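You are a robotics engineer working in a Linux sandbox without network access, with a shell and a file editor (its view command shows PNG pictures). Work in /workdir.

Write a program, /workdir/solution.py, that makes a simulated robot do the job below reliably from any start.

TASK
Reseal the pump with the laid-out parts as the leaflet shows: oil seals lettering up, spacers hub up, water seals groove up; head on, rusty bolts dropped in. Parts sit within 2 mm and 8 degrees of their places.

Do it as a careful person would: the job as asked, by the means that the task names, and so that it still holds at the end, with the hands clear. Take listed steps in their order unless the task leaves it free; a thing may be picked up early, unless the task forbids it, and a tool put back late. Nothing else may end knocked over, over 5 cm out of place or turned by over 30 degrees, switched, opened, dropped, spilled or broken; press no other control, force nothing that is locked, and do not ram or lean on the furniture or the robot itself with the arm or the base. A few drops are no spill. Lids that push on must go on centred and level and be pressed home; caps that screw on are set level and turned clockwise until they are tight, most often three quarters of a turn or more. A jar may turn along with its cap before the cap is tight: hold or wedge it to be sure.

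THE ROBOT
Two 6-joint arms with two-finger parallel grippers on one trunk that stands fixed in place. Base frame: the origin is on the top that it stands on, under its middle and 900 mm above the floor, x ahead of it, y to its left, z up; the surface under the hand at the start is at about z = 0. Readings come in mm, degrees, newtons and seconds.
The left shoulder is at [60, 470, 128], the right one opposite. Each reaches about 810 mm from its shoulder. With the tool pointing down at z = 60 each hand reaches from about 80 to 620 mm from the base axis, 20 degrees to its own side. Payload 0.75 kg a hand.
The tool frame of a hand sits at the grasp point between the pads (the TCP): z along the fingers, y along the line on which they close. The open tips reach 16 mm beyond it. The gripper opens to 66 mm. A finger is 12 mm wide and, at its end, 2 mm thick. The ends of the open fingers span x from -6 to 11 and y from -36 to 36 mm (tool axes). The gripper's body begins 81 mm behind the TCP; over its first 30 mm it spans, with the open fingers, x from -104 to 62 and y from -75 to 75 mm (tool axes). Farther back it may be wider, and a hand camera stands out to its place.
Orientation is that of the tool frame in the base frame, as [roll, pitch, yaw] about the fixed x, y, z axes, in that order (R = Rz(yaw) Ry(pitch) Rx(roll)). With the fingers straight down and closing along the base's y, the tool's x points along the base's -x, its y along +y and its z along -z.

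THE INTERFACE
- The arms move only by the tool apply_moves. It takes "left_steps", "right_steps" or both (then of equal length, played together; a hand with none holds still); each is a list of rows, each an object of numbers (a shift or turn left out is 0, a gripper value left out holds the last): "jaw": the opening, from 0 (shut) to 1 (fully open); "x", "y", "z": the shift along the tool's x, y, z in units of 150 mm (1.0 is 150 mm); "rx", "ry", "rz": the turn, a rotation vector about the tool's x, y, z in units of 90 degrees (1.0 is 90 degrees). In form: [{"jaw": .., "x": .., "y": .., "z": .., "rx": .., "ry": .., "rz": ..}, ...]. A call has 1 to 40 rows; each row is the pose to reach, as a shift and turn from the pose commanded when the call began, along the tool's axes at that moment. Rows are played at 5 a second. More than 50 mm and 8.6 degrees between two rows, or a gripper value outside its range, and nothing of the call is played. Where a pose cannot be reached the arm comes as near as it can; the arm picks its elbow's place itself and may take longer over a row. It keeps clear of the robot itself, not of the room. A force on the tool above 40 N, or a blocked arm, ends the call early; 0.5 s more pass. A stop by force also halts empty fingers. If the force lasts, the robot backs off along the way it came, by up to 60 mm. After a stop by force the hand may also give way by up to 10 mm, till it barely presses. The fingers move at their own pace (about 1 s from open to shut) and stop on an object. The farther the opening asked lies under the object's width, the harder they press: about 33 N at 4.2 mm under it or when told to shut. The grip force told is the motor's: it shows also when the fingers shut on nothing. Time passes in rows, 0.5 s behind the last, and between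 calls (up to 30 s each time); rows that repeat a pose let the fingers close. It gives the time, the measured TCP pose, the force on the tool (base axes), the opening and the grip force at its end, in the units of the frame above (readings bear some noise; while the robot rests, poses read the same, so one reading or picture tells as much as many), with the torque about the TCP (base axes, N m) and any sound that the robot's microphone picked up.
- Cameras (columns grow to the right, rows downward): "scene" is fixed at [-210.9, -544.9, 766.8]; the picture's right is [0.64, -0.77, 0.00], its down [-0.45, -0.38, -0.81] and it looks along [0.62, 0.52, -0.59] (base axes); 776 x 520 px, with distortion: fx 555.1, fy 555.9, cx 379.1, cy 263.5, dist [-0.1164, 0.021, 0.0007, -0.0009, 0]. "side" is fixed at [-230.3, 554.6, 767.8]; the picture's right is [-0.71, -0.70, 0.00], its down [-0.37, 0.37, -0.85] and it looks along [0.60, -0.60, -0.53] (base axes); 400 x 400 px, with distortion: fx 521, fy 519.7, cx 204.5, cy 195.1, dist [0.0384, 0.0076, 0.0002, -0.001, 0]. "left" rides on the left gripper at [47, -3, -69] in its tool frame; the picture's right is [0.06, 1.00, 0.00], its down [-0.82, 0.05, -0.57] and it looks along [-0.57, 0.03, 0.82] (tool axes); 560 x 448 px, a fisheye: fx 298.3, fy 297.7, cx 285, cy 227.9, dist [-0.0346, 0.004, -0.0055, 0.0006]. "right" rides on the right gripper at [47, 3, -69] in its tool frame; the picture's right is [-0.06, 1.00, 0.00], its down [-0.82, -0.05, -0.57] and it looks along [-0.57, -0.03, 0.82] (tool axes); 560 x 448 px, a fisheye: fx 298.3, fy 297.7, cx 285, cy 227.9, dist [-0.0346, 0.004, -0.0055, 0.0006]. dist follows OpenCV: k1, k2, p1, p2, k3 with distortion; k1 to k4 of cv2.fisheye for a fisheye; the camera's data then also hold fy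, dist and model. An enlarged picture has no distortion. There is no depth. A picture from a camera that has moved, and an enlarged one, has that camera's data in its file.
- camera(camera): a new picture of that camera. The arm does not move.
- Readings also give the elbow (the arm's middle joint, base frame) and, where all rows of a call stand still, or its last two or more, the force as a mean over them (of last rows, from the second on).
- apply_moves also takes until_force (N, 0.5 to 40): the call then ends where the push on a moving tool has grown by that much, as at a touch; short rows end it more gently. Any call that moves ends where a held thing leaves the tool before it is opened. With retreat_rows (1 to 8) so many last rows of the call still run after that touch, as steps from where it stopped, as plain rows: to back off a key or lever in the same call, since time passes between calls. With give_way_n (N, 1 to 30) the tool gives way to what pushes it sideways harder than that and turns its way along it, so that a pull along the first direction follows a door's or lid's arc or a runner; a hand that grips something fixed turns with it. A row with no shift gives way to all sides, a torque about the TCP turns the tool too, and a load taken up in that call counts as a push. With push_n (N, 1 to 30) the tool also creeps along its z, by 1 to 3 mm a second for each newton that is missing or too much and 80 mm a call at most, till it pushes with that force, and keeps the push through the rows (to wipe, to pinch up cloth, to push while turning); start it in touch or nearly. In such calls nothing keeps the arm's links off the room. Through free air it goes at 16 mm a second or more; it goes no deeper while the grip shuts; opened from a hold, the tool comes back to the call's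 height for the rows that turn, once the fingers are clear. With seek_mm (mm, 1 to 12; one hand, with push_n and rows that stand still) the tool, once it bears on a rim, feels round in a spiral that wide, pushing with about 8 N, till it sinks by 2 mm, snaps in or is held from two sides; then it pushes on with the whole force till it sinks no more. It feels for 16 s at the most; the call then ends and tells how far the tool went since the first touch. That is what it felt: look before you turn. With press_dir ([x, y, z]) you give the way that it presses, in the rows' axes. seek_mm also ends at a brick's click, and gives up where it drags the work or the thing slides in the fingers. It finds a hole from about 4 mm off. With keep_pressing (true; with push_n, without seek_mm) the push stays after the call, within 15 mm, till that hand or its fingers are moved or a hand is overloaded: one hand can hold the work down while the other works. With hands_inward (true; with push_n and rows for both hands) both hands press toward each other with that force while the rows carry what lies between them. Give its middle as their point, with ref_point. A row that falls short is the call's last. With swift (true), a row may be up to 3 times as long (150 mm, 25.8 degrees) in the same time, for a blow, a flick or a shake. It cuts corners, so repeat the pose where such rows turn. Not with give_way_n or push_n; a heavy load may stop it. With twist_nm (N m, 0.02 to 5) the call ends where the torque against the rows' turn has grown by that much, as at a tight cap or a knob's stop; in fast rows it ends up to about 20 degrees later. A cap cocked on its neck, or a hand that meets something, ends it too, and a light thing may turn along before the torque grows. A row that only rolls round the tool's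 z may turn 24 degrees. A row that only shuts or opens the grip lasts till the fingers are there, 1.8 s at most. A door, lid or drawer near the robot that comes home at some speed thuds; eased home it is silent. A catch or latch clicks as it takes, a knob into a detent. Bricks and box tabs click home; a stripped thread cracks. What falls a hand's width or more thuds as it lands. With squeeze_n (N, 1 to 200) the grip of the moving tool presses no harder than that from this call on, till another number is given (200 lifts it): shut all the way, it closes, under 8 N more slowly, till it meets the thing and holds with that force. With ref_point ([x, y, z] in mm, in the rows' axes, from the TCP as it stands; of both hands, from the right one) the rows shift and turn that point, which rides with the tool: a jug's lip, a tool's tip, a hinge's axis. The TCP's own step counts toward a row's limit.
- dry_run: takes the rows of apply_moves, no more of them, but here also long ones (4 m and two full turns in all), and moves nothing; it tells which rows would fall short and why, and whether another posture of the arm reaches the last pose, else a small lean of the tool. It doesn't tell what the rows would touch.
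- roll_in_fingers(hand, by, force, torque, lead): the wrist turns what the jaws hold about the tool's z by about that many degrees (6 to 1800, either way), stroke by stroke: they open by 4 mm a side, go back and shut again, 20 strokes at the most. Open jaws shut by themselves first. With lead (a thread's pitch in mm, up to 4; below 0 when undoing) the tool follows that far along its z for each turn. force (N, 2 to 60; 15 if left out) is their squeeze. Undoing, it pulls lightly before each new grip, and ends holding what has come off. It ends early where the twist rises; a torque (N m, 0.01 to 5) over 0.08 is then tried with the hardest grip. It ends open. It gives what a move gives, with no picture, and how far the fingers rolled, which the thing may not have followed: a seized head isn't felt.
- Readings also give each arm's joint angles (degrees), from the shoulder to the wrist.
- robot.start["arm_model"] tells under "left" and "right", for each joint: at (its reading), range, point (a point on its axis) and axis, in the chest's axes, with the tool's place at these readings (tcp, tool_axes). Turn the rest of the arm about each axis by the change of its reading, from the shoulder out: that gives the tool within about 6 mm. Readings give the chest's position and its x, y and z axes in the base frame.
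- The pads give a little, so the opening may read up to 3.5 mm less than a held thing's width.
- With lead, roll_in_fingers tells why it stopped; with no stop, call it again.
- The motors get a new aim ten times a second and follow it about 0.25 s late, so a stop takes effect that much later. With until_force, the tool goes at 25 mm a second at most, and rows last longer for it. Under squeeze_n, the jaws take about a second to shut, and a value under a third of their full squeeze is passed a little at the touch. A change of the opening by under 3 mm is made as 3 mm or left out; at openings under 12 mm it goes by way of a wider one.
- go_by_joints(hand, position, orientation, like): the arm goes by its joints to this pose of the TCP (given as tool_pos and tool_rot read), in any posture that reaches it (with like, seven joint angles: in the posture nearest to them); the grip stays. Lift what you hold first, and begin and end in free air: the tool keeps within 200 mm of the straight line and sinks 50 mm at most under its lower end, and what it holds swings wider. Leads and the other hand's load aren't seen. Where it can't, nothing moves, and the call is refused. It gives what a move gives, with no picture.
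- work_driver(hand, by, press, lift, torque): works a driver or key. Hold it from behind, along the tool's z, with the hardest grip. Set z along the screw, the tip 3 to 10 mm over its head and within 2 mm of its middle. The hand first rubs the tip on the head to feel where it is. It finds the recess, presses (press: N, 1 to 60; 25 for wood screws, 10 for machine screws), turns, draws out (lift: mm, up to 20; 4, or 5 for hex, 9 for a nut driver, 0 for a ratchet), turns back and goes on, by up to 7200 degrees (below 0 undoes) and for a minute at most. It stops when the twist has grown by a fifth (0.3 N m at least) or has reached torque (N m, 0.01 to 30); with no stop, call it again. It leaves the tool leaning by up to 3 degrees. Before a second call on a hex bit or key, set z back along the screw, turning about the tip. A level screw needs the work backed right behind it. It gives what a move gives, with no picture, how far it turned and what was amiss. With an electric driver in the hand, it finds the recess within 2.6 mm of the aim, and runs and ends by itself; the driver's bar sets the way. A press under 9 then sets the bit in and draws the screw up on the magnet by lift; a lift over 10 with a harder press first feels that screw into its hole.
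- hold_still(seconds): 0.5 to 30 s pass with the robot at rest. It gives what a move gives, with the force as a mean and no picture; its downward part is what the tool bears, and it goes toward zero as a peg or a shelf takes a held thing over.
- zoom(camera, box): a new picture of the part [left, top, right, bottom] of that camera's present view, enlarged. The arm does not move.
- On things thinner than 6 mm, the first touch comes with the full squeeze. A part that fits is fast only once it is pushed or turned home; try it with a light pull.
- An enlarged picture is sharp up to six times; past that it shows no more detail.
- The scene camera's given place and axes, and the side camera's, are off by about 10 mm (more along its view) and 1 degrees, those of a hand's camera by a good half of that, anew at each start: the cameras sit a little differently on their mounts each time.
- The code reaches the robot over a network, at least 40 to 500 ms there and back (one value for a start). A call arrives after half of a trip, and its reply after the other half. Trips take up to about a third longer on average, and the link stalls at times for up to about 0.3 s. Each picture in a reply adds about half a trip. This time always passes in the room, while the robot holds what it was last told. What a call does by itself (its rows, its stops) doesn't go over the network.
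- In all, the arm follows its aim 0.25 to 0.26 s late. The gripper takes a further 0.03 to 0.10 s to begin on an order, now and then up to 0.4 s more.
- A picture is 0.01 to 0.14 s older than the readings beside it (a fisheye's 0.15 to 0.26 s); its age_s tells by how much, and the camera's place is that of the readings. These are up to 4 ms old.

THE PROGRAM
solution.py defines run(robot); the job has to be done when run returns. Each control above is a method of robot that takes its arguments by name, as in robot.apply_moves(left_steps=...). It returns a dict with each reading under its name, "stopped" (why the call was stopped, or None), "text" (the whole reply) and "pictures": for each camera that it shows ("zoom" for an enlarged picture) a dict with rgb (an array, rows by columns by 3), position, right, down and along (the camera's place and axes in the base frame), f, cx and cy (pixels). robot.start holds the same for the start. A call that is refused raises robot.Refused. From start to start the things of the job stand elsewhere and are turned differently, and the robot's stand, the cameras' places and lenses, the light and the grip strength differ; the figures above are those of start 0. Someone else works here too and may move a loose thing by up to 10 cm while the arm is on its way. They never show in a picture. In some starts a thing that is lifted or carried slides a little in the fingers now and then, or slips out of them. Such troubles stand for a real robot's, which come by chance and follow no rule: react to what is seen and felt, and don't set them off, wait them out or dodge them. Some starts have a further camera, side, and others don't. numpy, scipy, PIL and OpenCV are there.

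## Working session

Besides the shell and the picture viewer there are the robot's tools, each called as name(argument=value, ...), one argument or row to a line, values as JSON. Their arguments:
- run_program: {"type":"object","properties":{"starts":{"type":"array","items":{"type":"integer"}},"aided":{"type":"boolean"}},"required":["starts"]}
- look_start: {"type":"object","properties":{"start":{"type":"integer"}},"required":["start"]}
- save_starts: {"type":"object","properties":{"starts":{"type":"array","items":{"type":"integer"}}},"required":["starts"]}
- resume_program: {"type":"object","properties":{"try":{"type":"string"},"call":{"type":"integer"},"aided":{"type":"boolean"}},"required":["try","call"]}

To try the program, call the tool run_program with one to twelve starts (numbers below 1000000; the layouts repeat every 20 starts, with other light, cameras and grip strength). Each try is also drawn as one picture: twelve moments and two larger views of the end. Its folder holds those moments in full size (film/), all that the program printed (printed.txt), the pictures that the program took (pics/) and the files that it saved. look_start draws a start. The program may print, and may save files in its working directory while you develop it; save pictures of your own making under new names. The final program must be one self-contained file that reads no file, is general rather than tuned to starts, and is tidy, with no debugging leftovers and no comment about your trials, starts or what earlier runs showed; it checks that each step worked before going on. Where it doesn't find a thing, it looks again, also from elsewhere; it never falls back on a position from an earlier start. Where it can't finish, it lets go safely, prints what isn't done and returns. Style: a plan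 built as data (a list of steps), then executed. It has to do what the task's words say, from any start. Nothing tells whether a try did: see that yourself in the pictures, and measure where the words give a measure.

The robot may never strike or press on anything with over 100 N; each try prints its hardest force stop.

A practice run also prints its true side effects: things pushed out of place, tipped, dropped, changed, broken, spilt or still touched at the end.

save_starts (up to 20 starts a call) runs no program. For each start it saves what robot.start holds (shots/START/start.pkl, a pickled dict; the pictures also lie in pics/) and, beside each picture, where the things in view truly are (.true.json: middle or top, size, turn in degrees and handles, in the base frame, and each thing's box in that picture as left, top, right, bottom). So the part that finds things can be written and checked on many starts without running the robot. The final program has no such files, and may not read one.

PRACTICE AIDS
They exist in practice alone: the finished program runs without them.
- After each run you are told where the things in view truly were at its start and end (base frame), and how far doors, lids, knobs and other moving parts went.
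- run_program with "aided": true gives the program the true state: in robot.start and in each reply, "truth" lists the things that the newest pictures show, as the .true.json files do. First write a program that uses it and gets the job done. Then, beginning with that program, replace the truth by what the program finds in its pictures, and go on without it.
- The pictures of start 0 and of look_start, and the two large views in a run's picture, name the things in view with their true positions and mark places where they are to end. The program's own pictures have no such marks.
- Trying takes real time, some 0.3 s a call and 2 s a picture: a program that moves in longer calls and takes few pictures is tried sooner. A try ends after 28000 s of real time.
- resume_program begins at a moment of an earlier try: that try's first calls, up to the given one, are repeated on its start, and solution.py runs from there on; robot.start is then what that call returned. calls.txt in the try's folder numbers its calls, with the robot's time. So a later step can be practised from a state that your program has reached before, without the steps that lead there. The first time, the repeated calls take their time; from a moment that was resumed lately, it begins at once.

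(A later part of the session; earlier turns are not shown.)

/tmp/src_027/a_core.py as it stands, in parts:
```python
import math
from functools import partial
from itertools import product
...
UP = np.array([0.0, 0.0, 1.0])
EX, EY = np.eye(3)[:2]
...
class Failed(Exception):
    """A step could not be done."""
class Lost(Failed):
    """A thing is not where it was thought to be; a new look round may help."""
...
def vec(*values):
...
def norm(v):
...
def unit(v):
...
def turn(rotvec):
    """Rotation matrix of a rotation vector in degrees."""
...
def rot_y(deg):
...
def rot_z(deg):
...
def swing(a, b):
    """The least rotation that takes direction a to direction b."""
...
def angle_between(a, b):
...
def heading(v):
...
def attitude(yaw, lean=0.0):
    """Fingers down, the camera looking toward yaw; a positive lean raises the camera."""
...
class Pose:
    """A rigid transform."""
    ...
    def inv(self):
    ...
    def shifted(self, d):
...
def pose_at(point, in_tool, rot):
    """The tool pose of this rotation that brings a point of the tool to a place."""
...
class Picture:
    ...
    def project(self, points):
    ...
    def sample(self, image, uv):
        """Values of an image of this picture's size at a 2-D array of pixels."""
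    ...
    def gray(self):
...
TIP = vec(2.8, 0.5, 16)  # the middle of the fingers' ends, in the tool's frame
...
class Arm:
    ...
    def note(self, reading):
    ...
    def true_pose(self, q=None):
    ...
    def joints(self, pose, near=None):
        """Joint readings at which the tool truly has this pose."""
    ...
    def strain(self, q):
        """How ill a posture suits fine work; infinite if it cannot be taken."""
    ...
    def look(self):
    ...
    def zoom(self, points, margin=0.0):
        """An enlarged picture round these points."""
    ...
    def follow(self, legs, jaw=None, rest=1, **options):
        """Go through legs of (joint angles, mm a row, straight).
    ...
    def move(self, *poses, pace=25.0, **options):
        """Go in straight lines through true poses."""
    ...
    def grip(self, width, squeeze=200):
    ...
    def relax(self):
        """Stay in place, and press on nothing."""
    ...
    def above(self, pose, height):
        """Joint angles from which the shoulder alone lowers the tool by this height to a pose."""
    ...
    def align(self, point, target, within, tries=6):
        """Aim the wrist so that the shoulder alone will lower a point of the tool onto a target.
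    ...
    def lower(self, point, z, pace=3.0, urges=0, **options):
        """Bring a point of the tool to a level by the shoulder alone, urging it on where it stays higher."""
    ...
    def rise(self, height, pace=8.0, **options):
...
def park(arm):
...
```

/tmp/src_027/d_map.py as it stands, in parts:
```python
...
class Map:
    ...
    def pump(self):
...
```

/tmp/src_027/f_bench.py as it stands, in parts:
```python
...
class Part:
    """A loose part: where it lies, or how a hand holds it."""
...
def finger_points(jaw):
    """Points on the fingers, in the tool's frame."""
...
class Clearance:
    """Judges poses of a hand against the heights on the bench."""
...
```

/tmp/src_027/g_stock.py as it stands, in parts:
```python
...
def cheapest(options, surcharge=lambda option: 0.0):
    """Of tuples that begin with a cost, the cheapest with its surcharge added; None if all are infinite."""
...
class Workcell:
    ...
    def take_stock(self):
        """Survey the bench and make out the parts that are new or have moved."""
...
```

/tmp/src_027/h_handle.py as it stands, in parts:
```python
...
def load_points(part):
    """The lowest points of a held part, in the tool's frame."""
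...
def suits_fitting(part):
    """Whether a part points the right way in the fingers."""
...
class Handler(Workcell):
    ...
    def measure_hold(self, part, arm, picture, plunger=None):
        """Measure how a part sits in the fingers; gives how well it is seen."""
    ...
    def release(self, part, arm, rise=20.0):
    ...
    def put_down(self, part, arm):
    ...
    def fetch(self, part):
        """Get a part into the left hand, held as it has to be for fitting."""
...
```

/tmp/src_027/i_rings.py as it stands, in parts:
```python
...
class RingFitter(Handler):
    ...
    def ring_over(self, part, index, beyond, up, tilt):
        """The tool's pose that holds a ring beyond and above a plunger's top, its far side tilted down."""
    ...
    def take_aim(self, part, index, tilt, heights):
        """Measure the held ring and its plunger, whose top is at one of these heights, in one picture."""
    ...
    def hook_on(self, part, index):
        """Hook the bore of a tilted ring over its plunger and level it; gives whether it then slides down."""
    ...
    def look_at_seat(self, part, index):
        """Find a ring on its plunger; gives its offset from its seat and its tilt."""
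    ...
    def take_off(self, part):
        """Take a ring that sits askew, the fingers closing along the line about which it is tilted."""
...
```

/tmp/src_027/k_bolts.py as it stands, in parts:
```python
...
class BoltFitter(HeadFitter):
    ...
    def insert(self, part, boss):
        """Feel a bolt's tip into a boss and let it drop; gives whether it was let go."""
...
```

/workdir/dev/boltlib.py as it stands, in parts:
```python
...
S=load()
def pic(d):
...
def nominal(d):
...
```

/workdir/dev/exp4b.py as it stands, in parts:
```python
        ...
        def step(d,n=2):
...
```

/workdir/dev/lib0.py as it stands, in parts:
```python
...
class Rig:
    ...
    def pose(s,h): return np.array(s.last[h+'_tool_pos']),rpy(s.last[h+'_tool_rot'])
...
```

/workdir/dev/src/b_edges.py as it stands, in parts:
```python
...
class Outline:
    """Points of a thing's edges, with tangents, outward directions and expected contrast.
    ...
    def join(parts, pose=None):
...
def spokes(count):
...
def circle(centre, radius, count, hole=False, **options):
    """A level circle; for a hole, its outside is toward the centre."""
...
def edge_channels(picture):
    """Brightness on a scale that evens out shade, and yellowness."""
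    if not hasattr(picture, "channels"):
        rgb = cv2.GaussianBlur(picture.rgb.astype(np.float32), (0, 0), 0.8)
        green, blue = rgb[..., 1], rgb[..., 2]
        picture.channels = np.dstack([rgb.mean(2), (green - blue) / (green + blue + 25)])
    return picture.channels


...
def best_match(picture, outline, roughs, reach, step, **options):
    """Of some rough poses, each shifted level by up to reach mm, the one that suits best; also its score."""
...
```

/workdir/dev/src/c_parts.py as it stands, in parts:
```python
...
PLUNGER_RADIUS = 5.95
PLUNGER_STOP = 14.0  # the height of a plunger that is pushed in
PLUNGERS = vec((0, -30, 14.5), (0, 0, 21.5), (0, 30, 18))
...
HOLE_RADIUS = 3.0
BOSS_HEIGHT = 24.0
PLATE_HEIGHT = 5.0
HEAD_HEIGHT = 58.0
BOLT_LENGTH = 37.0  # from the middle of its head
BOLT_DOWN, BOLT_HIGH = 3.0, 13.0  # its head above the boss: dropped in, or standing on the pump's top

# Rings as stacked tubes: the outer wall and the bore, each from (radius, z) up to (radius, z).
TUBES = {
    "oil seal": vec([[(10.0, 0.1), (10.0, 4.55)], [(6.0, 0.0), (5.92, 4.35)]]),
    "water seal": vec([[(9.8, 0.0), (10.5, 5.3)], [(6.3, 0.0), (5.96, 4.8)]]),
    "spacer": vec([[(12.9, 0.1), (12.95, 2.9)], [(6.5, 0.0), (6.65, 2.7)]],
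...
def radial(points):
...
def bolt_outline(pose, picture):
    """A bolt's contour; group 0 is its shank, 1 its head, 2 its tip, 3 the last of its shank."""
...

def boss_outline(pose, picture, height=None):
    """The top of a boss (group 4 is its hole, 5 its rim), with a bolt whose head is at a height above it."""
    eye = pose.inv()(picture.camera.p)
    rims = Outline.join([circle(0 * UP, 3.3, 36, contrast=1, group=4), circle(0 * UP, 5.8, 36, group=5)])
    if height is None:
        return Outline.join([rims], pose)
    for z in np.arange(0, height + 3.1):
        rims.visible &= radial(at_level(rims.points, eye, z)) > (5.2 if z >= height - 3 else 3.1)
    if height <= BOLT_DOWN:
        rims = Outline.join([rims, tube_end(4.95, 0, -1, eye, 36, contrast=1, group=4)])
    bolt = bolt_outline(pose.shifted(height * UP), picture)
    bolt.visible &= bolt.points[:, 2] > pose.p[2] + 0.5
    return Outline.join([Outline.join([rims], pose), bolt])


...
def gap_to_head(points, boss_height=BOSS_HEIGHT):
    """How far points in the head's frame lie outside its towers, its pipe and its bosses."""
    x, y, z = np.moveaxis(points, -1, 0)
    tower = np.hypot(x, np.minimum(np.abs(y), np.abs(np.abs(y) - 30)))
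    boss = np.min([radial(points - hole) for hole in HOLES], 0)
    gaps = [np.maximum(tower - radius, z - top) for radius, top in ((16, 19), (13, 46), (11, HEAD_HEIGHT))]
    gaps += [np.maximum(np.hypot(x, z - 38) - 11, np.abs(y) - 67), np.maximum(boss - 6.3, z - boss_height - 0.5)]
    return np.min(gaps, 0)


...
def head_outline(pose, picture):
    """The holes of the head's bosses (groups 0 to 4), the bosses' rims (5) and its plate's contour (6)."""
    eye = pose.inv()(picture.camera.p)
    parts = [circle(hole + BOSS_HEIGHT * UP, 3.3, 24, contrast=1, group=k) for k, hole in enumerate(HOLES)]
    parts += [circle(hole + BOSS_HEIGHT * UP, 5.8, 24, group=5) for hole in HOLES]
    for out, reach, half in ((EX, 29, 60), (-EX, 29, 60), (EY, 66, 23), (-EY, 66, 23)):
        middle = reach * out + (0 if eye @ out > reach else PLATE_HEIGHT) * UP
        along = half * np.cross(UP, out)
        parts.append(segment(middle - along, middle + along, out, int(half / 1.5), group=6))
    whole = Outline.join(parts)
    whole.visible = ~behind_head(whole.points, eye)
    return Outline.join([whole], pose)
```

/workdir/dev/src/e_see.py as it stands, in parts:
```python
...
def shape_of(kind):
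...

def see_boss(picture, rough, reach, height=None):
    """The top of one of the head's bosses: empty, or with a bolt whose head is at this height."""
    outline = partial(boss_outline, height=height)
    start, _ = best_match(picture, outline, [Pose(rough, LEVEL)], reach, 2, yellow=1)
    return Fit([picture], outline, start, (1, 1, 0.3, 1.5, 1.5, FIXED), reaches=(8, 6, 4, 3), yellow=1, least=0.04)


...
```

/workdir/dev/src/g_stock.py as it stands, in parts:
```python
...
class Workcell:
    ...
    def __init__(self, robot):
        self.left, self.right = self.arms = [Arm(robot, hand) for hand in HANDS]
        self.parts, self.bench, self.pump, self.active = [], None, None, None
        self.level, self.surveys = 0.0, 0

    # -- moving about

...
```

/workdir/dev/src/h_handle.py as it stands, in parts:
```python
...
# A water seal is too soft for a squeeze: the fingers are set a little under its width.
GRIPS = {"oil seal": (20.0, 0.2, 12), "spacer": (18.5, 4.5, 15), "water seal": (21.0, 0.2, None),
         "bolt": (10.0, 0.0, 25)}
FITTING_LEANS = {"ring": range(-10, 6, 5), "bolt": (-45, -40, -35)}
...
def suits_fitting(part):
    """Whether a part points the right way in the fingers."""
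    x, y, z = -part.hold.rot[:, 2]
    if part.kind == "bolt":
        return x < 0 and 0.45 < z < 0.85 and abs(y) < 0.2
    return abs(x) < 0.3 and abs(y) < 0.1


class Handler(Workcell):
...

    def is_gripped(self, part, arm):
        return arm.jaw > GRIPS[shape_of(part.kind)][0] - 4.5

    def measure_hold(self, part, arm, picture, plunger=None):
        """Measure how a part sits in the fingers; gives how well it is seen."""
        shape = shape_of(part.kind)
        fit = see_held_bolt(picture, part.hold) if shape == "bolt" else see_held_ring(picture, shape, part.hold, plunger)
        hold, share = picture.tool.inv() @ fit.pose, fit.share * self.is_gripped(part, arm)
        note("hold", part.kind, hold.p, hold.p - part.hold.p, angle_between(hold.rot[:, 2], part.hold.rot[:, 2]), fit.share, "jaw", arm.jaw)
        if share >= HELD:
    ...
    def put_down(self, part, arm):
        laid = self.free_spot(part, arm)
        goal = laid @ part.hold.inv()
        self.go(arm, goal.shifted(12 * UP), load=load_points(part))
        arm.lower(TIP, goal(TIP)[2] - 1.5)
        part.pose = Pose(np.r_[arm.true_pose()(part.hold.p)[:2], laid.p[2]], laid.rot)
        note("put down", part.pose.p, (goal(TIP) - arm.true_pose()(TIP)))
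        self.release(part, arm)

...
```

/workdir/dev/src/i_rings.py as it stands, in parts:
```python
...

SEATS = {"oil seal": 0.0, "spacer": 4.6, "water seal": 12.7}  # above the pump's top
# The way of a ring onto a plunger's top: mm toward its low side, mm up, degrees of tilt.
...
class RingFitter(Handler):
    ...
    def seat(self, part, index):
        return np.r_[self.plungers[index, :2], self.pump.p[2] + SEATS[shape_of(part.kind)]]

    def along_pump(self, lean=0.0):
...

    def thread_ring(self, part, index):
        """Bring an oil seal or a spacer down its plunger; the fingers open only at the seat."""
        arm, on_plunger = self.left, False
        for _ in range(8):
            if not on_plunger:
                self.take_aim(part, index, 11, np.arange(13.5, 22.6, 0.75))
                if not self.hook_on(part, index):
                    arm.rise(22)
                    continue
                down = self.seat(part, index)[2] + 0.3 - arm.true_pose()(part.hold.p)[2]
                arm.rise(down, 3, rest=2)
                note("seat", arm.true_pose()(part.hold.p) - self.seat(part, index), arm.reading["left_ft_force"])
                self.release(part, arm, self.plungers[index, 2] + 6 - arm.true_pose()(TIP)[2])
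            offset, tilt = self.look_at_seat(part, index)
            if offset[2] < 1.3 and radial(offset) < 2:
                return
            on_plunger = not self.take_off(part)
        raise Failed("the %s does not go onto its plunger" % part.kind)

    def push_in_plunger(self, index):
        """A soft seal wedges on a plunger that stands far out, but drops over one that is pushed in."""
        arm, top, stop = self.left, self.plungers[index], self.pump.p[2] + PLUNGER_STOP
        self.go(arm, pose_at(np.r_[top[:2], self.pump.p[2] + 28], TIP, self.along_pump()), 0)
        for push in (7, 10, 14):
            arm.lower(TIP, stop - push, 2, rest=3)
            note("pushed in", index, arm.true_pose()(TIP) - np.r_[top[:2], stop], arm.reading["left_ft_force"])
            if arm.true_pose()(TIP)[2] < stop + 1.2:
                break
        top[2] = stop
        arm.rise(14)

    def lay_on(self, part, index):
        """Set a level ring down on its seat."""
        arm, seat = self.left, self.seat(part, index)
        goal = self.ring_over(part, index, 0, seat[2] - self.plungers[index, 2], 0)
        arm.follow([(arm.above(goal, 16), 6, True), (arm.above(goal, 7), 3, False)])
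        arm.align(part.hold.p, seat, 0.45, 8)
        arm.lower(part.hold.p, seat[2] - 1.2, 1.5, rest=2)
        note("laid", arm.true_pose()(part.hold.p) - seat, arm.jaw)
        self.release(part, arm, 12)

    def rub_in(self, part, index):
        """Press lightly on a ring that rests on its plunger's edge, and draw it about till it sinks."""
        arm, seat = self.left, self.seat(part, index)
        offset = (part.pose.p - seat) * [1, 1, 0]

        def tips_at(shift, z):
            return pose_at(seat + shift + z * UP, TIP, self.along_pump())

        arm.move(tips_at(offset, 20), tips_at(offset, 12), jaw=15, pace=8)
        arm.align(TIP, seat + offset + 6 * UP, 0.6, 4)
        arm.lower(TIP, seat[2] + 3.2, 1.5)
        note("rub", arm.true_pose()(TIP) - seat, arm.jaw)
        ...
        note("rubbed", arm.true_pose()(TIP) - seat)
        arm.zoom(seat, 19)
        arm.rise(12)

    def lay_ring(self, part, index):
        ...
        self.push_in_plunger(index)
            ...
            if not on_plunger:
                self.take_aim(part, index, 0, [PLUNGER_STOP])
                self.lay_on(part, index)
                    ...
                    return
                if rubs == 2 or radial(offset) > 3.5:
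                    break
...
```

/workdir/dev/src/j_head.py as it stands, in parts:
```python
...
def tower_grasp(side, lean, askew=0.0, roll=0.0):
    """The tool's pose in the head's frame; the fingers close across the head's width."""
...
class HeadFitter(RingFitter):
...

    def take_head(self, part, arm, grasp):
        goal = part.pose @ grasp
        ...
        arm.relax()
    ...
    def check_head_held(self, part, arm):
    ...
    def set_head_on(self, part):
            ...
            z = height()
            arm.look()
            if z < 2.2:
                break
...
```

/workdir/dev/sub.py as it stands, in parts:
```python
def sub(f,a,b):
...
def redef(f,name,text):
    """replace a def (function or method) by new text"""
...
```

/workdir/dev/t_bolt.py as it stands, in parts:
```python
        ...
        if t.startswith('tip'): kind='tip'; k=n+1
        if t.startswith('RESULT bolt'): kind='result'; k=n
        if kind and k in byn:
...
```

View /tmp/m.png

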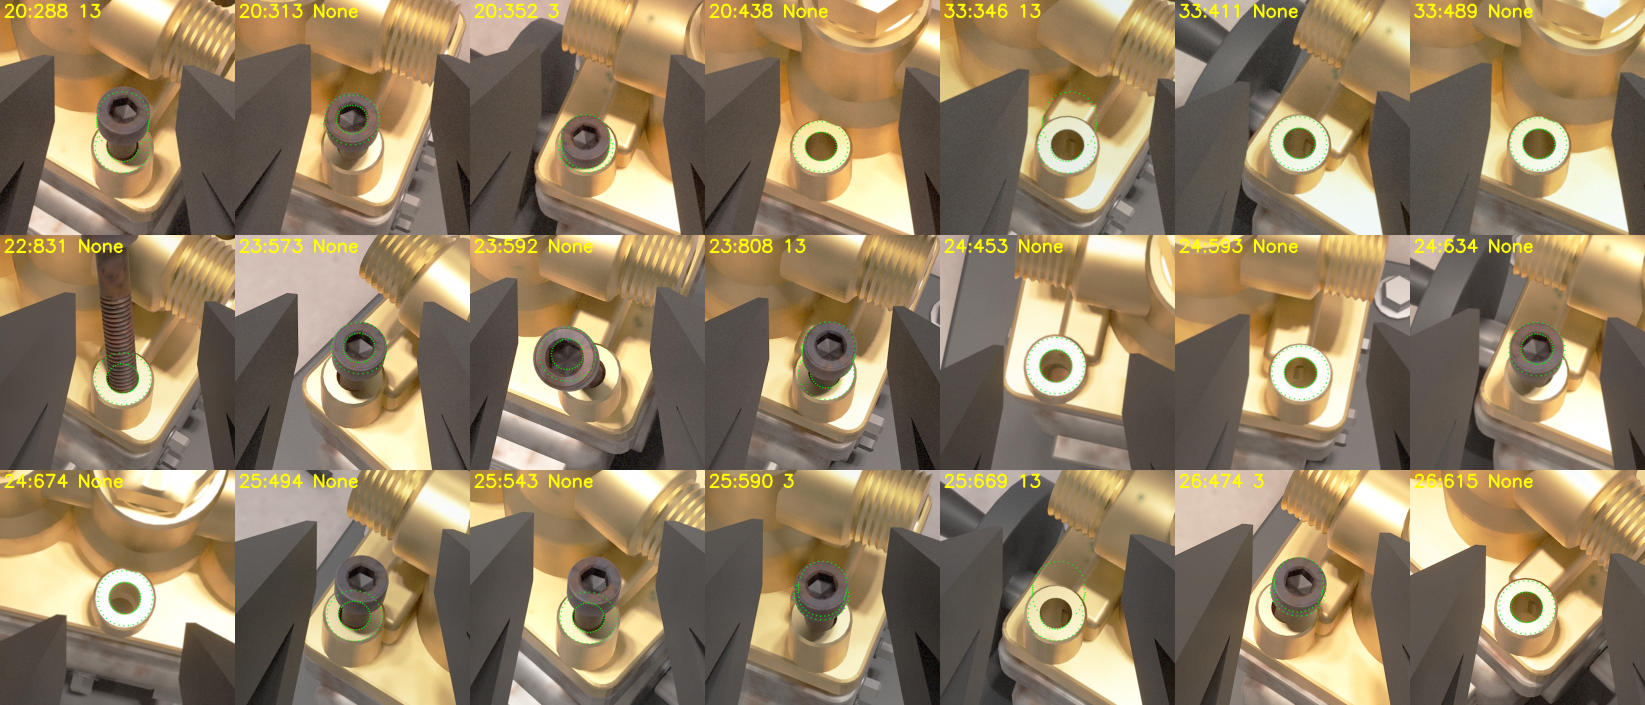

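```bash
cd /workdir; cat > /tmp/a.py <<'EOF'
import sys; sys.path.insert(0,"/workdir/dev")
from boltlib import *
from sol import *
np.set_printoptions(precision=0,linewidth=250)
rad=np.arange(2.8,7.3,0.15); print(np.round(rad*10))
for d in items:
    if d['kind']=='result' and (d['s'],d['n']) in ((20,438),(33,346),(33,411),(24,453),(24,674),(25,669),(26,615)):
        p=pic(d); h=d['head']; boss=Pose(h[:3],rot_z(h[3]))(HOLES[d['idx']]+24*UP)
        out=lambda pose,pic: Outline.join([circle(0*UP,3.3,36,contrast=1)],pose)
        f=Fit([p],out,best_match(p,out,[Pose(boss,LEVEL)],4.5,2)[0],(1,1,.01,.01,.01,.01),reaches=(8,6,4))
        g=p.sample(p.gray(),p.project(f.pose(np.multiply.outer(rad,spokes(72)))))
        print(np.median(g,1).astype(int))
EOF
python /tmp/a.py
```

```text
[28. 29. 31. 32. 34. 35. 37. 38. 40. 41. 43. 44. 46. 47. 49. 50. 52. 53. 55. 56. 58. 59. 61. 62. 64. 65. 67. 68. 70. 71.]
[ 33  32  30  47 139 219 226 225 225 226 225 226 225 225 224 225 224 224 224 224 225 214 129  89  89  91  96  98 113 115]
[ 31  32  32  46 119 202 216 219 219 219 219 219 219 219 219 220 219 219 220 219 219 211 156 100  94  97 102 109 141 152]
[ 35  35  36  48 120 215 228 231 231 231 231 231 232 231 230 231 232 231 230 230 230 227 171 107 103 109 109 111 124 134]
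[ 52  54  57  74 156 235 248 249 249 249 249 249 249 249 249 249 249 249 249 249 248 237 168 104  89  93 117 160 179 194]
[ 56  59  64  74 145 236 253 254 254 254 254 254 254 254 254 254 254 254 254 254 253 251 207 117  82  95 103 107 111 113]
[ 38  36  34  46 106 207 219 218 217 217 219 218 219 219 218 218 218 218 216 215 215 216 166 103  86  91 103 104 106 118]
[ 41  42  43  51 114 247 250 250 250 250 249 249 250 250 250 250 249 249 250 250 250 242 155  92  98 107 120 133 139 151]
```

```bash
cd /workdir; cat > /tmp/e.py <<'EOF'
import sys; sys.path.insert(0,'/workdir/dev')
from sub import *
redef('c_parts','boss_outline','''
def boss_outline(pose, picture):
    return Outline.join([circle(0 * UP, BOSS_BORE, 36, contrast=1), circle(0 * UP, BOSS_RADIUS, 36, group=1)], pose)
''')
sub('c_parts','BOSS_HEIGHT = 24.0\n','BOSS_HEIGHT, BOSS_RADIUS, BOSS_BORE = 24.0, 6.1, 3.4\n')
sub('c_parts','BOSS_HEIGHT * UP, 3.3, 24','BOSS_HEIGHT * UP, BOSS_BORE, 24')
sub('c_parts','BOSS_HEIGHT * UP, 5.8, 24','BOSS_HEIGHT * UP, BOSS_RADIUS, 24')
sub('c_parts','boss - 6.3,','boss - 6.5,')
sub('c_parts','''BOLT_DOWN, BOLT_HIGH = 3.0, 13.0  # its head above the boss: dropped in, or standing on the pump's top
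''','')
redef('e_see','see_boss','''
def see_boss(picture, rough, reach):
    """The top of one of the head's bosses, with its hole."""
    start, _ = best_match(picture, boss_outline, [Pose(rough, LEVEL)], reach, 2, yellow=1)
    return Fit([picture], boss_outline, start, (1, 1, 0.7, FIXED, FIXED, FIXED), reaches=(8, 6, 4, 3), yellow=1, least=0.04)
''')
redef('e_see','yellowness','''
def steel_share(picture, point, offsets):
    """How many spots near a point (mm toward the camera, sideways and up) show steel, not brass or its glare."""
    spots = point + np.array(list(product(*offsets))) @ rot_z(heading(picture.camera.p - point)).T
    light, yellow = picture.sample(edge_channels(picture), picture.project(spots)[None])[0].T
    return float(np.mean((yellow < 0.14) & (light < 150)))


def shank_in_boss(picture, boss):
    """Whether a bolt's shank covers the far side of a boss's top and leaves its near side free."""
    far, near = (steel_share(picture, boss, (depths, (-1.2, 0, 1.2), [0])) for depths in ((-5.5, -4.5), (4.8, 5.6)))
    note("shank", far, near)
    return far > 0.6 and near < 0.4


def see_standing_bolt(picture, boss):
    """How high the head of a bolt stands above a boss, 0 if it rests there; None if there is no bolt."""
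    def outline(pose, picture):
        whole = bolt_outline(pose, picture)
        whole.visible &= whole.group == 1
        return whole

    start, _ = best_match(picture, outline, [Pose(boss + z * UP, LEVEL) for z in range(3, 38, 2)], 2.5, 2, yellow=1)
    fit = Fit([picture], outline, start, (1, 1, 2, 1, 1, FIXED), reaches=(8, 6, 4, 3), yellow=1)
    face = steel_share(picture, fit.pose.p, ((-3.5, 0, 3.5), (-2.5, 2.5), [3]))
    hidden = 2 / math.tan(math.radians(angle_between(picture.camera.p - fit.pose.p, UP)))
    neck = steel_share(picture, fit.pose.p, ([3], (-1, 0, 1), -3 - hidden - vec(1.5, 2.5, 3.5)))
    note("standing", fit.pose.p - boss, fit.share, "face", face, "neck", neck)
    if face < 0.6:
        return None
    return max(fit.pose.p[2] - boss[2] - 3, 5.0) if neck > 0.5 else 0.0
''')
EOF
python /tmp/e.py; cat > /tmp/a.py <<'EOF'
import sys; sys.path.insert(0,"/workdir/dev")
from boltlib import *
from sol import *
import re
N=[]; S.note=lambda *a: N.append(' '.join(map(fmt,a)))
B=[]
for d in items:
    if d['kind']=='hold' and d['next'].split('] ',1)[1].startswith('boss'):
        p=pic(d); h=d['head']; b0=Pose(h[:3],rot_z(h[3]))(HOLES[d['idx']]+24*UP); f=see_boss(p,b0,4.5); boss=f.pose.p; B.append((f.share,*(boss-b0)))
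    if d['kind']=='result':
        r=see_standing_bolt(pic(d),boss); print(d['s'],d['n'],r and round(r),N[-1])
    if d['kind']=='tip' and float(d['text'].split()[-1].rstrip(']'))<-3.4:
        r=shank_in_boss(pic(d),boss); print('      ',d['s'],d['n'],r,N[-1],d['text'][-7:])
print(np.percentile(B,[0,10,50,90,100],axis=0))
EOF
python /tmp/a.py
```

```text
Traceback (most recent call last):
  File "/tmp/a.py", line 12, in <module>
    if d['kind']=='tip' and float(d['text'].split()[-1].rstrip(']'))<-3.4:
                            ~~~~~^^^^^^^^^^^^^^^^^^^^^^^^^^^^^^^^^^^
ValueError: could not convert string to float: ''
```

```bash
cd /workdir; sed -i "s/float(d\['text'\].split()\[-1\].rstrip('\]'))/float(re.findall(r'-?\\\\d+\\\\.\\\\d*',d['text'])[-1])/" /tmp/a.py; python /tmp/a.py
```

```text
       20 284 True shank 1.00 0.00 -10.97]
20 288 0.0 standing [-0.05 -0.54 14.  ] 0.89 face 1.00 neck 0.00
       20 309 True shank 1.00 0.00  -9.98]
20 313 0.0 standing [-1.37 -0.08 14.58] 0.92 face 1.00 neck 0.00
       20 348 True shank 1.00 0.00  -7.87]
20 352 0.0 standing [-1.94 -0.62  6.4 ] 0.78 face 1.00 neck 0.00
       20 434 False shank 1.00 1.00  -6.15]
20 438 None standing [-2.34  0.55  2.96] 0.44 face 0.00 neck 0.00
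       33 342 False shank 1.00 1.00  -6.57]
33 346 None standing [-2.05  1.07  2.52] 0.47 face 0.00 neck 0.00
       33 407 False shank 1.00 1.00  -7.16]
33 411 None standing [-1.96  1.58  2.7 ] 0.44 face 0.00 neck 0.00
       33 485 False shank 1.00 1.00  -5.2 ]
33 489 None standing [-2.21  1.13  2.55] 0.44 face 0.00 neck 0.00
       22 827 True shank 1.00 0.00  -3.44]
22 831 None standing [-1.13  1.3   2.98] 0.47 face 0.50 neck 0.00
       23 569 True shank 1.00 0.00  -5.71]
23 573 0.0 standing [-1.18  0.36 11.11] 0.51 face 1.00 neck 0.00
       23 588 True shank 1.00 0.00  -3.54]
23 592 5 standing [-0.82 -3.18  5.22] 0.59 face 0.83 neck 1.00
       23 804 True shank 1.00 0.00  -5.92]
23 808 11 standing [-0.06 -0.26 13.52] 0.94 face 1.00 neck 0.56
       24 449 False shank 1.00 1.00  -5.07]
24 453 None standing [ 0.29 -1.73  2.8 ] 0.62 face 0.17 neck 0.00
       24 589 False shank 1.00 0.83  -4.78]
24 593 None standing [-1.19 -1.37  2.94] 0.39 face 0.00 neck 0.00
       24 630 True shank 1.00 0.00  -4.88]
24 634 0.0 standing [-0.11  0.11 13.87] 0.83 face 1.00 neck 0.00
       24 670 False shank 1.00 0.83  -5.65]
24 674 None standing [ 0.04 -1.92  2.93] 0.62 face 0.00 neck 0.00
       25 490 True shank 1.00 0.00  -4.44]
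25 494 0.0 standing [ 0.1   0.79 14.47] 0.92 face 1.00 neck 0.11
       25 539 True shank 1.00 0.00  -5.04]
25 543 0.0 standing [-0.33 -0.19 13.45] 0.89 face 1.00 neck 0.44
       25 586 True shank 1.00 0.00  -7.11]
25 590 12 standing [-1.72  0.05 14.64] 1.00 face 1.00 neck 0.78
       25 665 False shank 1.00 1.00  -6.83]
25 669 None standing [-2.01  0.67  2.77] 0.55 face 0.00 neck 0.00
       26 470 True shank 1.00 0.00  -4.24]
26 474 0.0 standing [-0.95  0.65 10.99] 0.49 face 1.00 neck 0.00
       26 611 False shank 1.00 0.67  -6.47]
26 615 None standing [ 1.81 -0.83  2.25] 0.61 face 0.00 neck 0.00
[[ 0.92 -0.76 -3.43 -0.37]
 [ 0.99 -0.36 -2.19 -0.16]
 [ 1.    0.01 -0.16 -0.05]
 [ 1.    0.74  0.85  0.07]
 [ 1.    0.84  1.1   0.1 ]]
```

```bash
cd /workdir; cat > dev/src/k_bolts.py <<'EOF'
# ---------------------------------------------------------------- dropping the bolts in

BOLT_TILT = 18.0
# The way of a bolt's tip into a boss: mm toward its low side, mm up, share of the tilt.
BOLT_HOOK = [(-2.2, -3, 1), (1.5, -4, 1), (1.0, -5, 0.5), (0, -7, 0), (0, -11, 0)]
STANDING_BOLT = BOSS_HEIGHT + 16


class BoltFitter(HeadFitter):
    """Drops bolts into the head's bosses."""

    @property
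    def head(self):
        return next(part for part in self.parts if part.kind == "head")

    def bolt_over(self, part, boss, way, side, beyond, up, share):
        """The tool's pose that holds a bolt's tip over a boss.

        The bolt leans toward one finger, for it would swivel if it leant any other way.
        """
        low, rot = side * rot_z(way)[:, 1], attitude(way + 180)
        rot = turn(np.cross(UP, low) * share * BOLT_TILT) @ swing(rot @ part.hold.rot[:, 2], UP) @ rot
        return pose_at(boss + beyond * low + up * UP, part.hold(-BOLT_LENGTH * UP), rot)

    def approach(self, part, boss):
        """The hand's heading and the side to which the bolt leans; None if this grip allows none."""
        def nearness(option):
            tilted, deep = (self.head.pose.inv() @ pose for pose in option[1])
            gaps = [gap_to_head(tilted(finger_points(10)), STANDING_BOLT).min() - 4,
                    gap_to_head(tilted(part.hold(np.outer((3, -3, -9, -15), UP)))).min() - 9,
                    gap_to_head(deep(finger_points(14)), STANDING_BOLT).min() - 1]
            clear = min(gaps) > -2.5 and all(clearance.clear(pose(BODY), 5) for pose in option[1])
            return 4 * sum(max(0, 1.5 - gap) for gap in gaps) if clear else math.inf

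        arm, clearance, options = self.left, Clearance(self.bench, 14), []
        for way, side in product(range(-180, 180, 5), (-1, 1)):
            poses = [self.bolt_over(part, boss, way, side, *step) for step in (BOLT_HOOK[1], BOLT_HOOK[-1])]
            cost = sum(arm.strain(arm.joints(pose)) for pose in poses) / 2
            options.append((cost, poses, way, side))
        best = cheapest(options, nearness)
        return best and best[2:]

    def sight_bolt(self, part, index):
        """Measure the held bolt and its boss in one picture; gives the approach, or None for a poor grip."""
        arm, boss = self.left, self.bosses[index]
        approach = self.approach(part, boss)
        if approach is None:
            return None
        self.go(arm, self.bolt_over(part, boss, *approach, 32 * math.tan(math.radians(BOLT_TILT)), 32, 1),
                load=load_points(part))
        self.check_held(part, arm)
        picture = arm.zoom(np.r_[[boss], arm.true_pose()(load_points(part))], 10)
        if self.measure_hold(part, arm, picture) < HELD or not suits_fitting(part):
            return None
        fit = see_boss(picture, boss, 4.5)
        note("boss", index, fit.pose.p - boss, fit.share, approach, arm.q)
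        if fit.share > 0.6:
            boss[:] = fit.pose.p
        return approach

    def hook_in(self, part, index, approach):
        """Dip the low edge of a bolt's tip into a boss, draw it across and stand it up; gives whether it is in."""
        arm, boss, tip = self.left, self.bosses[index], part.hold(-BOLT_LENGTH * UP)
        at, beyond = partial(self.bolt_over, part, boss, *approach), BOLT_HOOK[0][0]
        arm.move(at(beyond + 3, 12, 1), at(beyond, 8, 1), at(beyond, 5, 1), pace=5)
        arm.align(tip, at(beyond, 0, 1)(tip), 0.7, 4)
        arm.move(*[at(*step) for step in BOLT_HOOK], pace=1.5, rest=2)
        note("tip", (arm.true_pose()(tip) - boss) @ rot_z(approach[0]))
        if shank_in_boss(arm.zoom(boss, 16), boss) and arm.true_pose()(tip)[2] < boss[2] - 7:
            return True
        arm.move(at(0, 8, 0), at(3, 18, 0.5), pace=5)
        return False

    def bolt_height(self, index):
        """How high the bolt in a boss stands, as seen from where it was let go; None if there is none."""
        arm, boss, view = self.left, self.bosses[index], self.bolt_views[index]
        if norm(arm.true_pose().p - view.p) > 8:
            self.go(arm, view, 30)
        return see_standing_bolt(arm.zoom(boss + 12 * UP, 24), boss)

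    def drop_bolt(self, part, index):
        arm = self.left
        self.bosses.setdefault(index, self.head.pose(HOLES[index] + BOSS_HEIGHT * UP))
        for _ in range(10):
            if part.hold is None:
                self.fetch(part)
            approach = self.sight_bolt(part, index)
            if approach is None:
                self.put_down(part, arm)
            elif self.hook_in(part, index, approach):
                break
        else:
            raise Failed("the bolt does not go into its hole")
        arm.grip(14)
        part.hold, part.pose = None, Pose(self.bosses[index], LEVEL)
        self.bolt_views[index] = arm.true_pose().shifted(14 * UP - 42 * rot_z(approach[0])[:, 0])
        arm.move(arm.true_pose().shifted(14 * UP), self.bolt_views[index], pace=8)
        arm.grip(30)
        height = self.bolt_height(index)
        note("RESULT bolt", index, height)
        if height is None:
            raise Lost("the bolt is not in its hole")

    def work_head_about(self, attempt):
        """Twist the head to and fro by an outer tower, drawing it every way in turn."""
        arm, phase = self.left, np.linspace(0, 2 * math.pi, 81)[1:]
        self.close_on_tower(self.head, arm, tower_grasp(-90, -5).shifted(30 * (-1) ** attempt * EY))
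        start = arm.true_pose()
        out = rot_z(heading(start.p - arm.kin.shoulder))
        petals = np.sin(1.5 * phase)[:, None] * np.c_[np.cos(phase / 2 + attempt), np.sin(phase / 2 + attempt), 0 * phase]
        arm.move(*[pose_at(start(TIP) + out @ (petal * (3, 7, 0)), TIP, rot_z(twist) @ start.rot)
                   for petal, twist in zip(petals, 2 * np.sin(10 * phase))], rest=2)
        arm.relax()
        self.head.hold = None
        arm.grip(38)
        arm.rise(30)

    def settle_bolts(self):
        """Bolts stand on the pump's top where the head sits a little off; work it about till all have dropped."""
        standing = sorted(self.bolt_views)
        for attempt in range(12):
            note("STANDING", [(index, self.bolt_height(index)) for index in sorted(self.bolt_views)])
            while standing and self.bolt_height(standing[-1]) == 0:
                standing.pop()
            if not standing:
                return
            self.work_head_about(attempt)
        raise Failed("not all bolts drop into the pump")
EOF
cat > /tmp/e.py <<'EOF'
import sys; sys.path.insert(0,'/workdir/dev')
from sub import *
redef('e_see','see_standing_bolt','''
def see_standing_bolt(picture, boss):
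    """How high the head of a bolt stands above a boss, 0 if it rests there; None if there is no bolt."""
    def outline(pose, picture):
        whole = bolt_outline(pose, picture)
        whole.visible &= whole.group == 1
        return whole

    start, _ = best_match(picture, outline, [Pose(boss + z * UP, LEVEL) for z in range(3, 26, 2)], 2.5, 2, yellow=1)
    fit = Fit([picture], outline, start, (1, 1, 2, 1, 1, FIXED), reaches=(8, 6, 4, 3), yellow=1)
    head, eye = fit.pose.p, picture.camera.p
    steepness = (eye[2] - head[2]) / radial(eye - head)
    height = eye[2] - steepness * radial(eye - boss) - boss[2] - 3
    face = steel_share(picture, head, ((-3.5, 0, 3.5), (-2.5, 2.5), [3]))
    neck = steel_share(picture, head, ([3], (-1, 0, 1), -3 - 2 * steepness - vec(0.8, 1.6, 2.4)))
    note("standing", head - boss, height, fit.share, "face", face, "neck", neck, "slant", angle_between(eye - head, UP))
    if face < 0.6:
        return None
    return max(height, 5.0) if neck > 0.5 or height > 7 else 0.0
''')
sub('g_stock','self.level, self.surveys = 0.0, 0\n','self.level, self.surveys = 0.0, 0\n        self.spacer_tops, self.bosses, self.bolt_views = {}, {}, {}\n')
# handler
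sub('h_handle','"spacer": (18.5, 4.5, 15)','"spacer": (18.5, 4.8, 15)')
sub('h_handle','"bolt": (10.0, 0.0, 25)','"bolt": (10.0, 0.0, 200)')
sub('h_handle','return x < 0 and 0.45 < z < 0.85 and abs(y) < 0.2','return x < 0 and 0.4 < z < 0.85 and abs(y) < 0.25')
redef('h_handle','take','''
    def close_on(self, part, arm):
        width, _, squeeze = GRIPS[shape_of(part.kind)]
        for under in (1.3, 1.8, 2.4):
            arm.grip(0, squeeze) if squeeze else arm.grip(width - under)
            if arm.jaw < width + (3 if squeeze else -0.5):
                return
            arm.grip(width + 9)
            if shape_of(part.kind) == "spacer":  # the fingers were low enough to meet its flange
                note("flange", arm.true_pose()(TIP) - part.pose.p)
                arm.lower(TIP, arm.true_pose()(TIP)[2] + 2)

    def take(self, part, arm):
        """Close the fingers on a part that is between them and lift it; gives how surely it is held.

        The opening tells that a bolt is held by its head; a ring is looked at.
        """
        self.close_on(part, arm)
        taken_at = arm.true_pose()
        part.hold = taken_at.inv() @ part.pose
        part.hold.p[1] = TIP[1]
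        arm.move(taken_at.shifted(5 * UP), taken_at.shifted(20 * UP), pace=5)
        share = float(self.is_gripped(part, arm))
        if share and part.kind != "bolt":
            share = self.measure_hold(part, arm, arm.zoom(arm.true_pose()(load_points(part)), 9))
        if share < HELD:
            note("not held", part.kind, arm.jaw)
            arm.move(taken_at.shifted(6 * UP), pace=5)
            self.release(part, arm)
        return share
''')
redef('h_handle','is_gripped','''
    def is_gripped(self, part, arm):
        return arm.jaw > 0.72 * GRIPS[shape_of(part.kind)][0]

    def check_held(self, part, arm):
        if not self.is_gripped(part, arm):
            part.hold = None
            raise Lost("the %s has slipped out of the fingers" % part.kind)
''')
# rings
sub('i_rings','''        return np.r_[self.plungers[index, :2], self.pump.p[2] + SEATS[shape_of(part.kind)]]
''','''        z = self.spacer_tops[index] if part.kind == "water seal" else self.pump.p[2] + SEATS[shape_of(part.kind)]
        return np.r_[self.plungers[index, :2], z]
''')
sub('i_rings','SEATS = {"oil seal": 0.0, "spacer": 4.6, "water seal": 12.7}  # above the pump\'s top','SEATS = {"oil seal": 0.0, "spacer": 4.6}  # above the pump\'s top\nSPACER_HEIGHT = 8.1')
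sub('i_rings','''load=load_points(part))
            picture = arm.zoom([self.plungers''','''load=load_points(part))
            self.check_held(part, arm)
            picture = arm.zoom([self.plungers''')
redef('i_rings','thread_ring','''
    def thread_ring(self, part, index):
        """Bring an oil seal or a spacer down its plunger; the fingers open only at the seat."""
        arm, on_plunger = self.left, False
        for _ in range(8):
            if not on_plunger:
                self.take_aim(part, index, 11, np.arange(13.5, 22.6, 0.75))
                if self.hook_on(part, index):
                    arm.rise(self.seat(part, index)[2] - 2 - arm.true_pose()(part.hold.p)[2], 3, rest=2)
                    note("seat", arm.true_pose()(part.hold.p) - self.seat(part, index), arm.reading["left_ft_force"])
                elif self.is_gripped(part, arm):
                    arm.rise(22)
                    if self.is_gripped(part, arm):
                        continue
                self.release(part, arm, max(self.plungers[index, 2] + 6 - arm.true_pose()(TIP)[2], 5))
            offset, tilt = self.look_at_seat(part, index)
            if offset[2] < 3 and radial(offset) < 2 and tilt < 8:
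                self.spacer_tops[index] = part.pose.p[2] + SPACER_HEIGHT
                return
            on_plunger = not self.take_off(part)
        raise Failed("the %s does not go onto its plunger" % part.kind)
''')
sub('i_rings','''        arm, top, stop = self.left, self.plungers[index], self.pump.p[2] + PLUNGER_STOP
''','''        arm, top, stop = self.left, self.plungers[index], self.spacer_tops[index] + PLUNGER_STOP
''')
sub('i_rings','self.take_aim(part, index, 0, [PLUNGER_STOP])','self.take_aim(part, index, 0, [self.plungers[index, 2] - self.pump.p[2]])')
sub('c_parts','PLUNGER_STOP = 14.0  # the height of a plunger that is pushed in','PLUNGER_STOP = 1.3  # how far a plunger that is pushed in stands above its spacer')
redef('i_rings','lay_on','''
    def lay_on(self, part, index):
        """Set a level ring down on its seat; the hand gives way outward as it bears down."""
        arm, seat = self.left, self.seat(part, index)
        goal = self.ring_over(part, index, 0, seat[2] - self.plungers[index, 2], 0)
        arm.follow([(arm.above(goal, 16), 6, True), (arm.above(goal, 7), 3, False)])
        drift = 0.5 * unit((seat - arm.kin.shoulder) * [1, 1, 0])
        for landing in range(4):
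            if landing:
                arm.lower(part.hold.p, seat[2] + 6)
            arm.align(part.hold.p, seat - drift, 0.45, 8)
            arm.lower(part.hold.p, seat[2] - 1.2, 1.5, rest=2)
            miss = (arm.true_pose()(part.hold.p) - seat) * [1, 1, 0]
            note("laid", arm.true_pose()(part.hold.p) - seat, arm.jaw)
            if norm(miss) < 0.85:
                break
            drift += 0.4 * miss
        self.release(part, arm, 12)
''')
sub('i_rings','if rubs == 2 or radial(offset) > 3.5:','if rubs == 2 or radial(offset) > 1.2:')
sub('i_rings','        arm.zoom(seat, 19)\n','')
# head
redef('j_head','take_head','''
    def close_on_tower(self, part, arm, grasp):
        goal = part.pose @ grasp
        self.go(arm, arm.true_pose(arm.above(goal, 32)), 44)
        arm.follow([(arm.above(goal, 8), 6, False)])
        arm.align(TIP, goal(TIP), 1.0, 4)
        arm.lower(TIP, goal(TIP)[2], urges=1)
        arm.relax()
        arm.grip(0)
        part.hold = arm.true_pose().inv() @ part.pose
        note("took head", arm.hand, arm.jaw, (goal.inv() @ arm.true_pose()).p)
        self.check_head_held(part, arm)

    def take_head(self, part, arm, grasp):
        self.close_on_tower(part, arm, grasp)
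        arm.load = HEAD_WEIGHT
''')
sub('j_head','            arm.look()\n','')
EOF
python /tmp/e.py; cat > dev/src/z_plan.py <<'EOF'
# ---------------------------------------------------------------- the plan

class Mechanic(BoltFitter):
    """Carries out the steps of the plan."""

    def empty_hands(self):
        for part in self.parts:
            if part.hold is not None and part.kind != "head":
                self.put_down(part, self.active)

    def choose(self, kind):
        parts = [part for part in self.parts if part.kind == kind and not part.fitted]
        if not parts:
            raise Lost("no %s was found" % kind)
        return min(parts, key=lambda part: radial(part.middle - self.left.kin.shoulder))

    def perform(self, step):
        """Do one step; where something is not found, look round again and start the step anew."""
        trouble = None
        for _ in range(4):
            try:
                if trouble or self.pump is None:
                    self.empty_hands()
                    self.take_stock()
                if step.kind is None:
                    return step.action(self)
                part = self.choose(step.kind)
                step.action(self, part, step.place)
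                part.fitted = True
                return
            except Lost as lost:
                note("LOST", lost)
                trouble = lost
        raise trouble

    def stand_clear(self):
        self.empty_hands()
        for arm in self.arms:
            park(arm)


Step = namedtuple("Step", "name action kind place", defaults=(None, None))
PLAN = ([Step("oil seal on plunger %d" % (k + 1), Mechanic.thread_ring, "oil seal", k) for k in range(3)]
        + [Step("%s on plunger %d" % (kind, k + 1), Mechanic.thread_ring, kind, k) for k, kind in enumerate(SPACERS)]
        + [Step("water seal on plunger %d" % (k + 1), Mechanic.lay_ring, "water seal", k) for k in range(3)]
        + [Step("head on the pump", Mechanic.fit_head, "head")]
        + [Step("bolt in boss %d" % (k + 1), Mechanic.drop_bolt, "bolt", k) for k in range(5)]
        + [Step("all bolts down", Mechanic.settle_bolts)])


def run(robot):
    mechanic, steps = Mechanic(robot), list(PLAN)
    try:
        while steps:
            mechanic.perform(steps[0])
            steps.pop(0)
    except (Failed, robot.Refused) as trouble:
        print("Stopped: %s." % trouble)
        print("Not done: %s." % ", ".join(step.name for step in steps))
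    mechanic.stand_clear()
EOF
sed -i 's/^from functools import partial/from collections import namedtuple\nfrom functools import partial/' dev/src/a_core.py
cat > /tmp/a.py <<'EOF'
import sys; sys.path.insert(0,"/workdir/dev")
from boltlib import *
from sol import *
import time
np.set_printoptions(precision=0)
w=pickle.load(open('runs/027_start23/ck_h.pkl','rb')); arm=w.left
for sw in (0,-12,6):
  part=Part('bolt',None); h=nominal(dict(down=('left',-35,0))); part.hold=Pose(h.p,rot_y(sw)@h.rot); print('swivel',sw,suits_fitting(part))
  for x,y in ((385,160),(397,160),(390,210),(390,260),(385,310)):
    w.head.pose=Pose(vec(x,y,82),np.eye(3)); w.bench.pump=w.head.pose; t=time.time(); row=[]
    for i in range(5):
        boss=w.head.pose(HOLES[i]+24*UP); a=w.approach(part,boss)
        if a:
            qs=[arm.joints(w.bolt_over(part,boss,*a,*s)) for s in ((10.4,32,1),BOLT_HOOK[1],BOLT_HOOK[-1])]
            row.append('%s s%s'%(a,[min(99,round(min(99,arm.strain(q)))) for q in qs]))
        else: row.append('None')
    print(x,y,' '.join(row),'%.1f'%(time.time()-t))
EOF
python /tmp/a.py
```

```text
swivel 0 True
385 160 (-120, 1) s[13, 3, 0] (-130, 1) s[5, 0, 0] (40, 1) s[0, 0, 0] (50, 1) s[0, 0, 0] (40, 1) s[0, 0, 0] 0.5
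397 160 (20, -1) s[4, 0, 0] (-125, 1) s[4, 0, 0] (40, 1) s[0, 0, 0] (50, 1) s[0, 0, 0] (40, 1) s[0, 0, 0] 0.5
390 210 (-120, 1) s[4, 0, 0] (-145, 1) s[99, 9, 0] (50, 1) s[0, 0, 0] (50, 1) s[0, 0, 0] (40, 1) s[0, 1, 0] 0.6
390 260 (-130, 1) s[9, 0, 0] (-75, 1) s[1, 1, 3] (50, 1) s[0, 0, 0] (55, 1) s[0, 0, 0] (40, 1) s[1, 2, 0] 0.6
385 310 (-145, 1) s[99, 8, 0] (-80, 1) s[0, 0, 1] (50, 1) s[0, 0, 0] (60, 1) s[0, 0, 0] (40, 1) s[1, 3, 0] 0.7
swivel -12 True
385 160 (-125, 1) s[13, 4, 3] (-135, 1) s[7, 1, 0] (45, 1) s[2, 2, 0] (55, 1) s[0, 0, 0] (50, 1) s[1, 1, 0] 0.4
397 160 (-125, 1) s[20, 10, 3] (-130, 1) s[6, 0, 0] (45, 1) s[2, 2, 1] (55, 1) s[1, 1, 0] (50, 1) s[1, 1, 0] 0.4
390 210 (-125, 1) s[5, 2, 2] None (55, 1) s[0, 0, 0] (55, 1) s[1, 1, 0] (50, 1) s[1, 1, 0] 0.5
390 260 (-130, 1) s[4, 0, 0] None (60, 1) s[0, 0, 0] (55, 1) s[2, 2, 0] (50, 1) s[2, 2, 0] 0.5
385 310 (80, -1) s[99, 5, 1] None (60, 1) s[0, 0, 0] (55, 1) s[3, 3, 1] (60, 1) s[1, 1, 0] 0.6
swivel 6 True
385 160 (-115, 1) s[11, 1, 0] (-130, 1) s[8, 0, 0] (25, 1) s[0, 0, 0] (35, 1) s[0, 0, 0] (30, 1) s[0, 0, 0] 0.5
397 160 (20, -1) s[10, 1, 0] (-125, 1) s[7, 0, 0] (25, 1) s[0, 0, 0] (35, 1) s[0, 0, 0] (30, 1) s[0, 0, 0] 0.5
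390 210 (-120, 1) s[8, 0, 0] (-125, 1) s[1, 0, 0] (30, 1) s[0, 0, 0] (40, 1) s[0, 0, 0] (35, 1) s[0, 0, 0] 0.6
390 260 (-125, 1) s[5, 0, 0] (-125, 1) s[1, 0, 0] (35, 1) s[0, 0, 0] (50, 1) s[0, 0, 0] (40, 1) s[0, 0, 0] 0.6
385 310 (-130, 1) s[2, 0, 0] (-120, 1) s[1, 0, 0] (40, 1) s[0, 0, 0] (55, 1) s[0, 0, 0] (40, 1) s[0, 1, 0] 0.8
```

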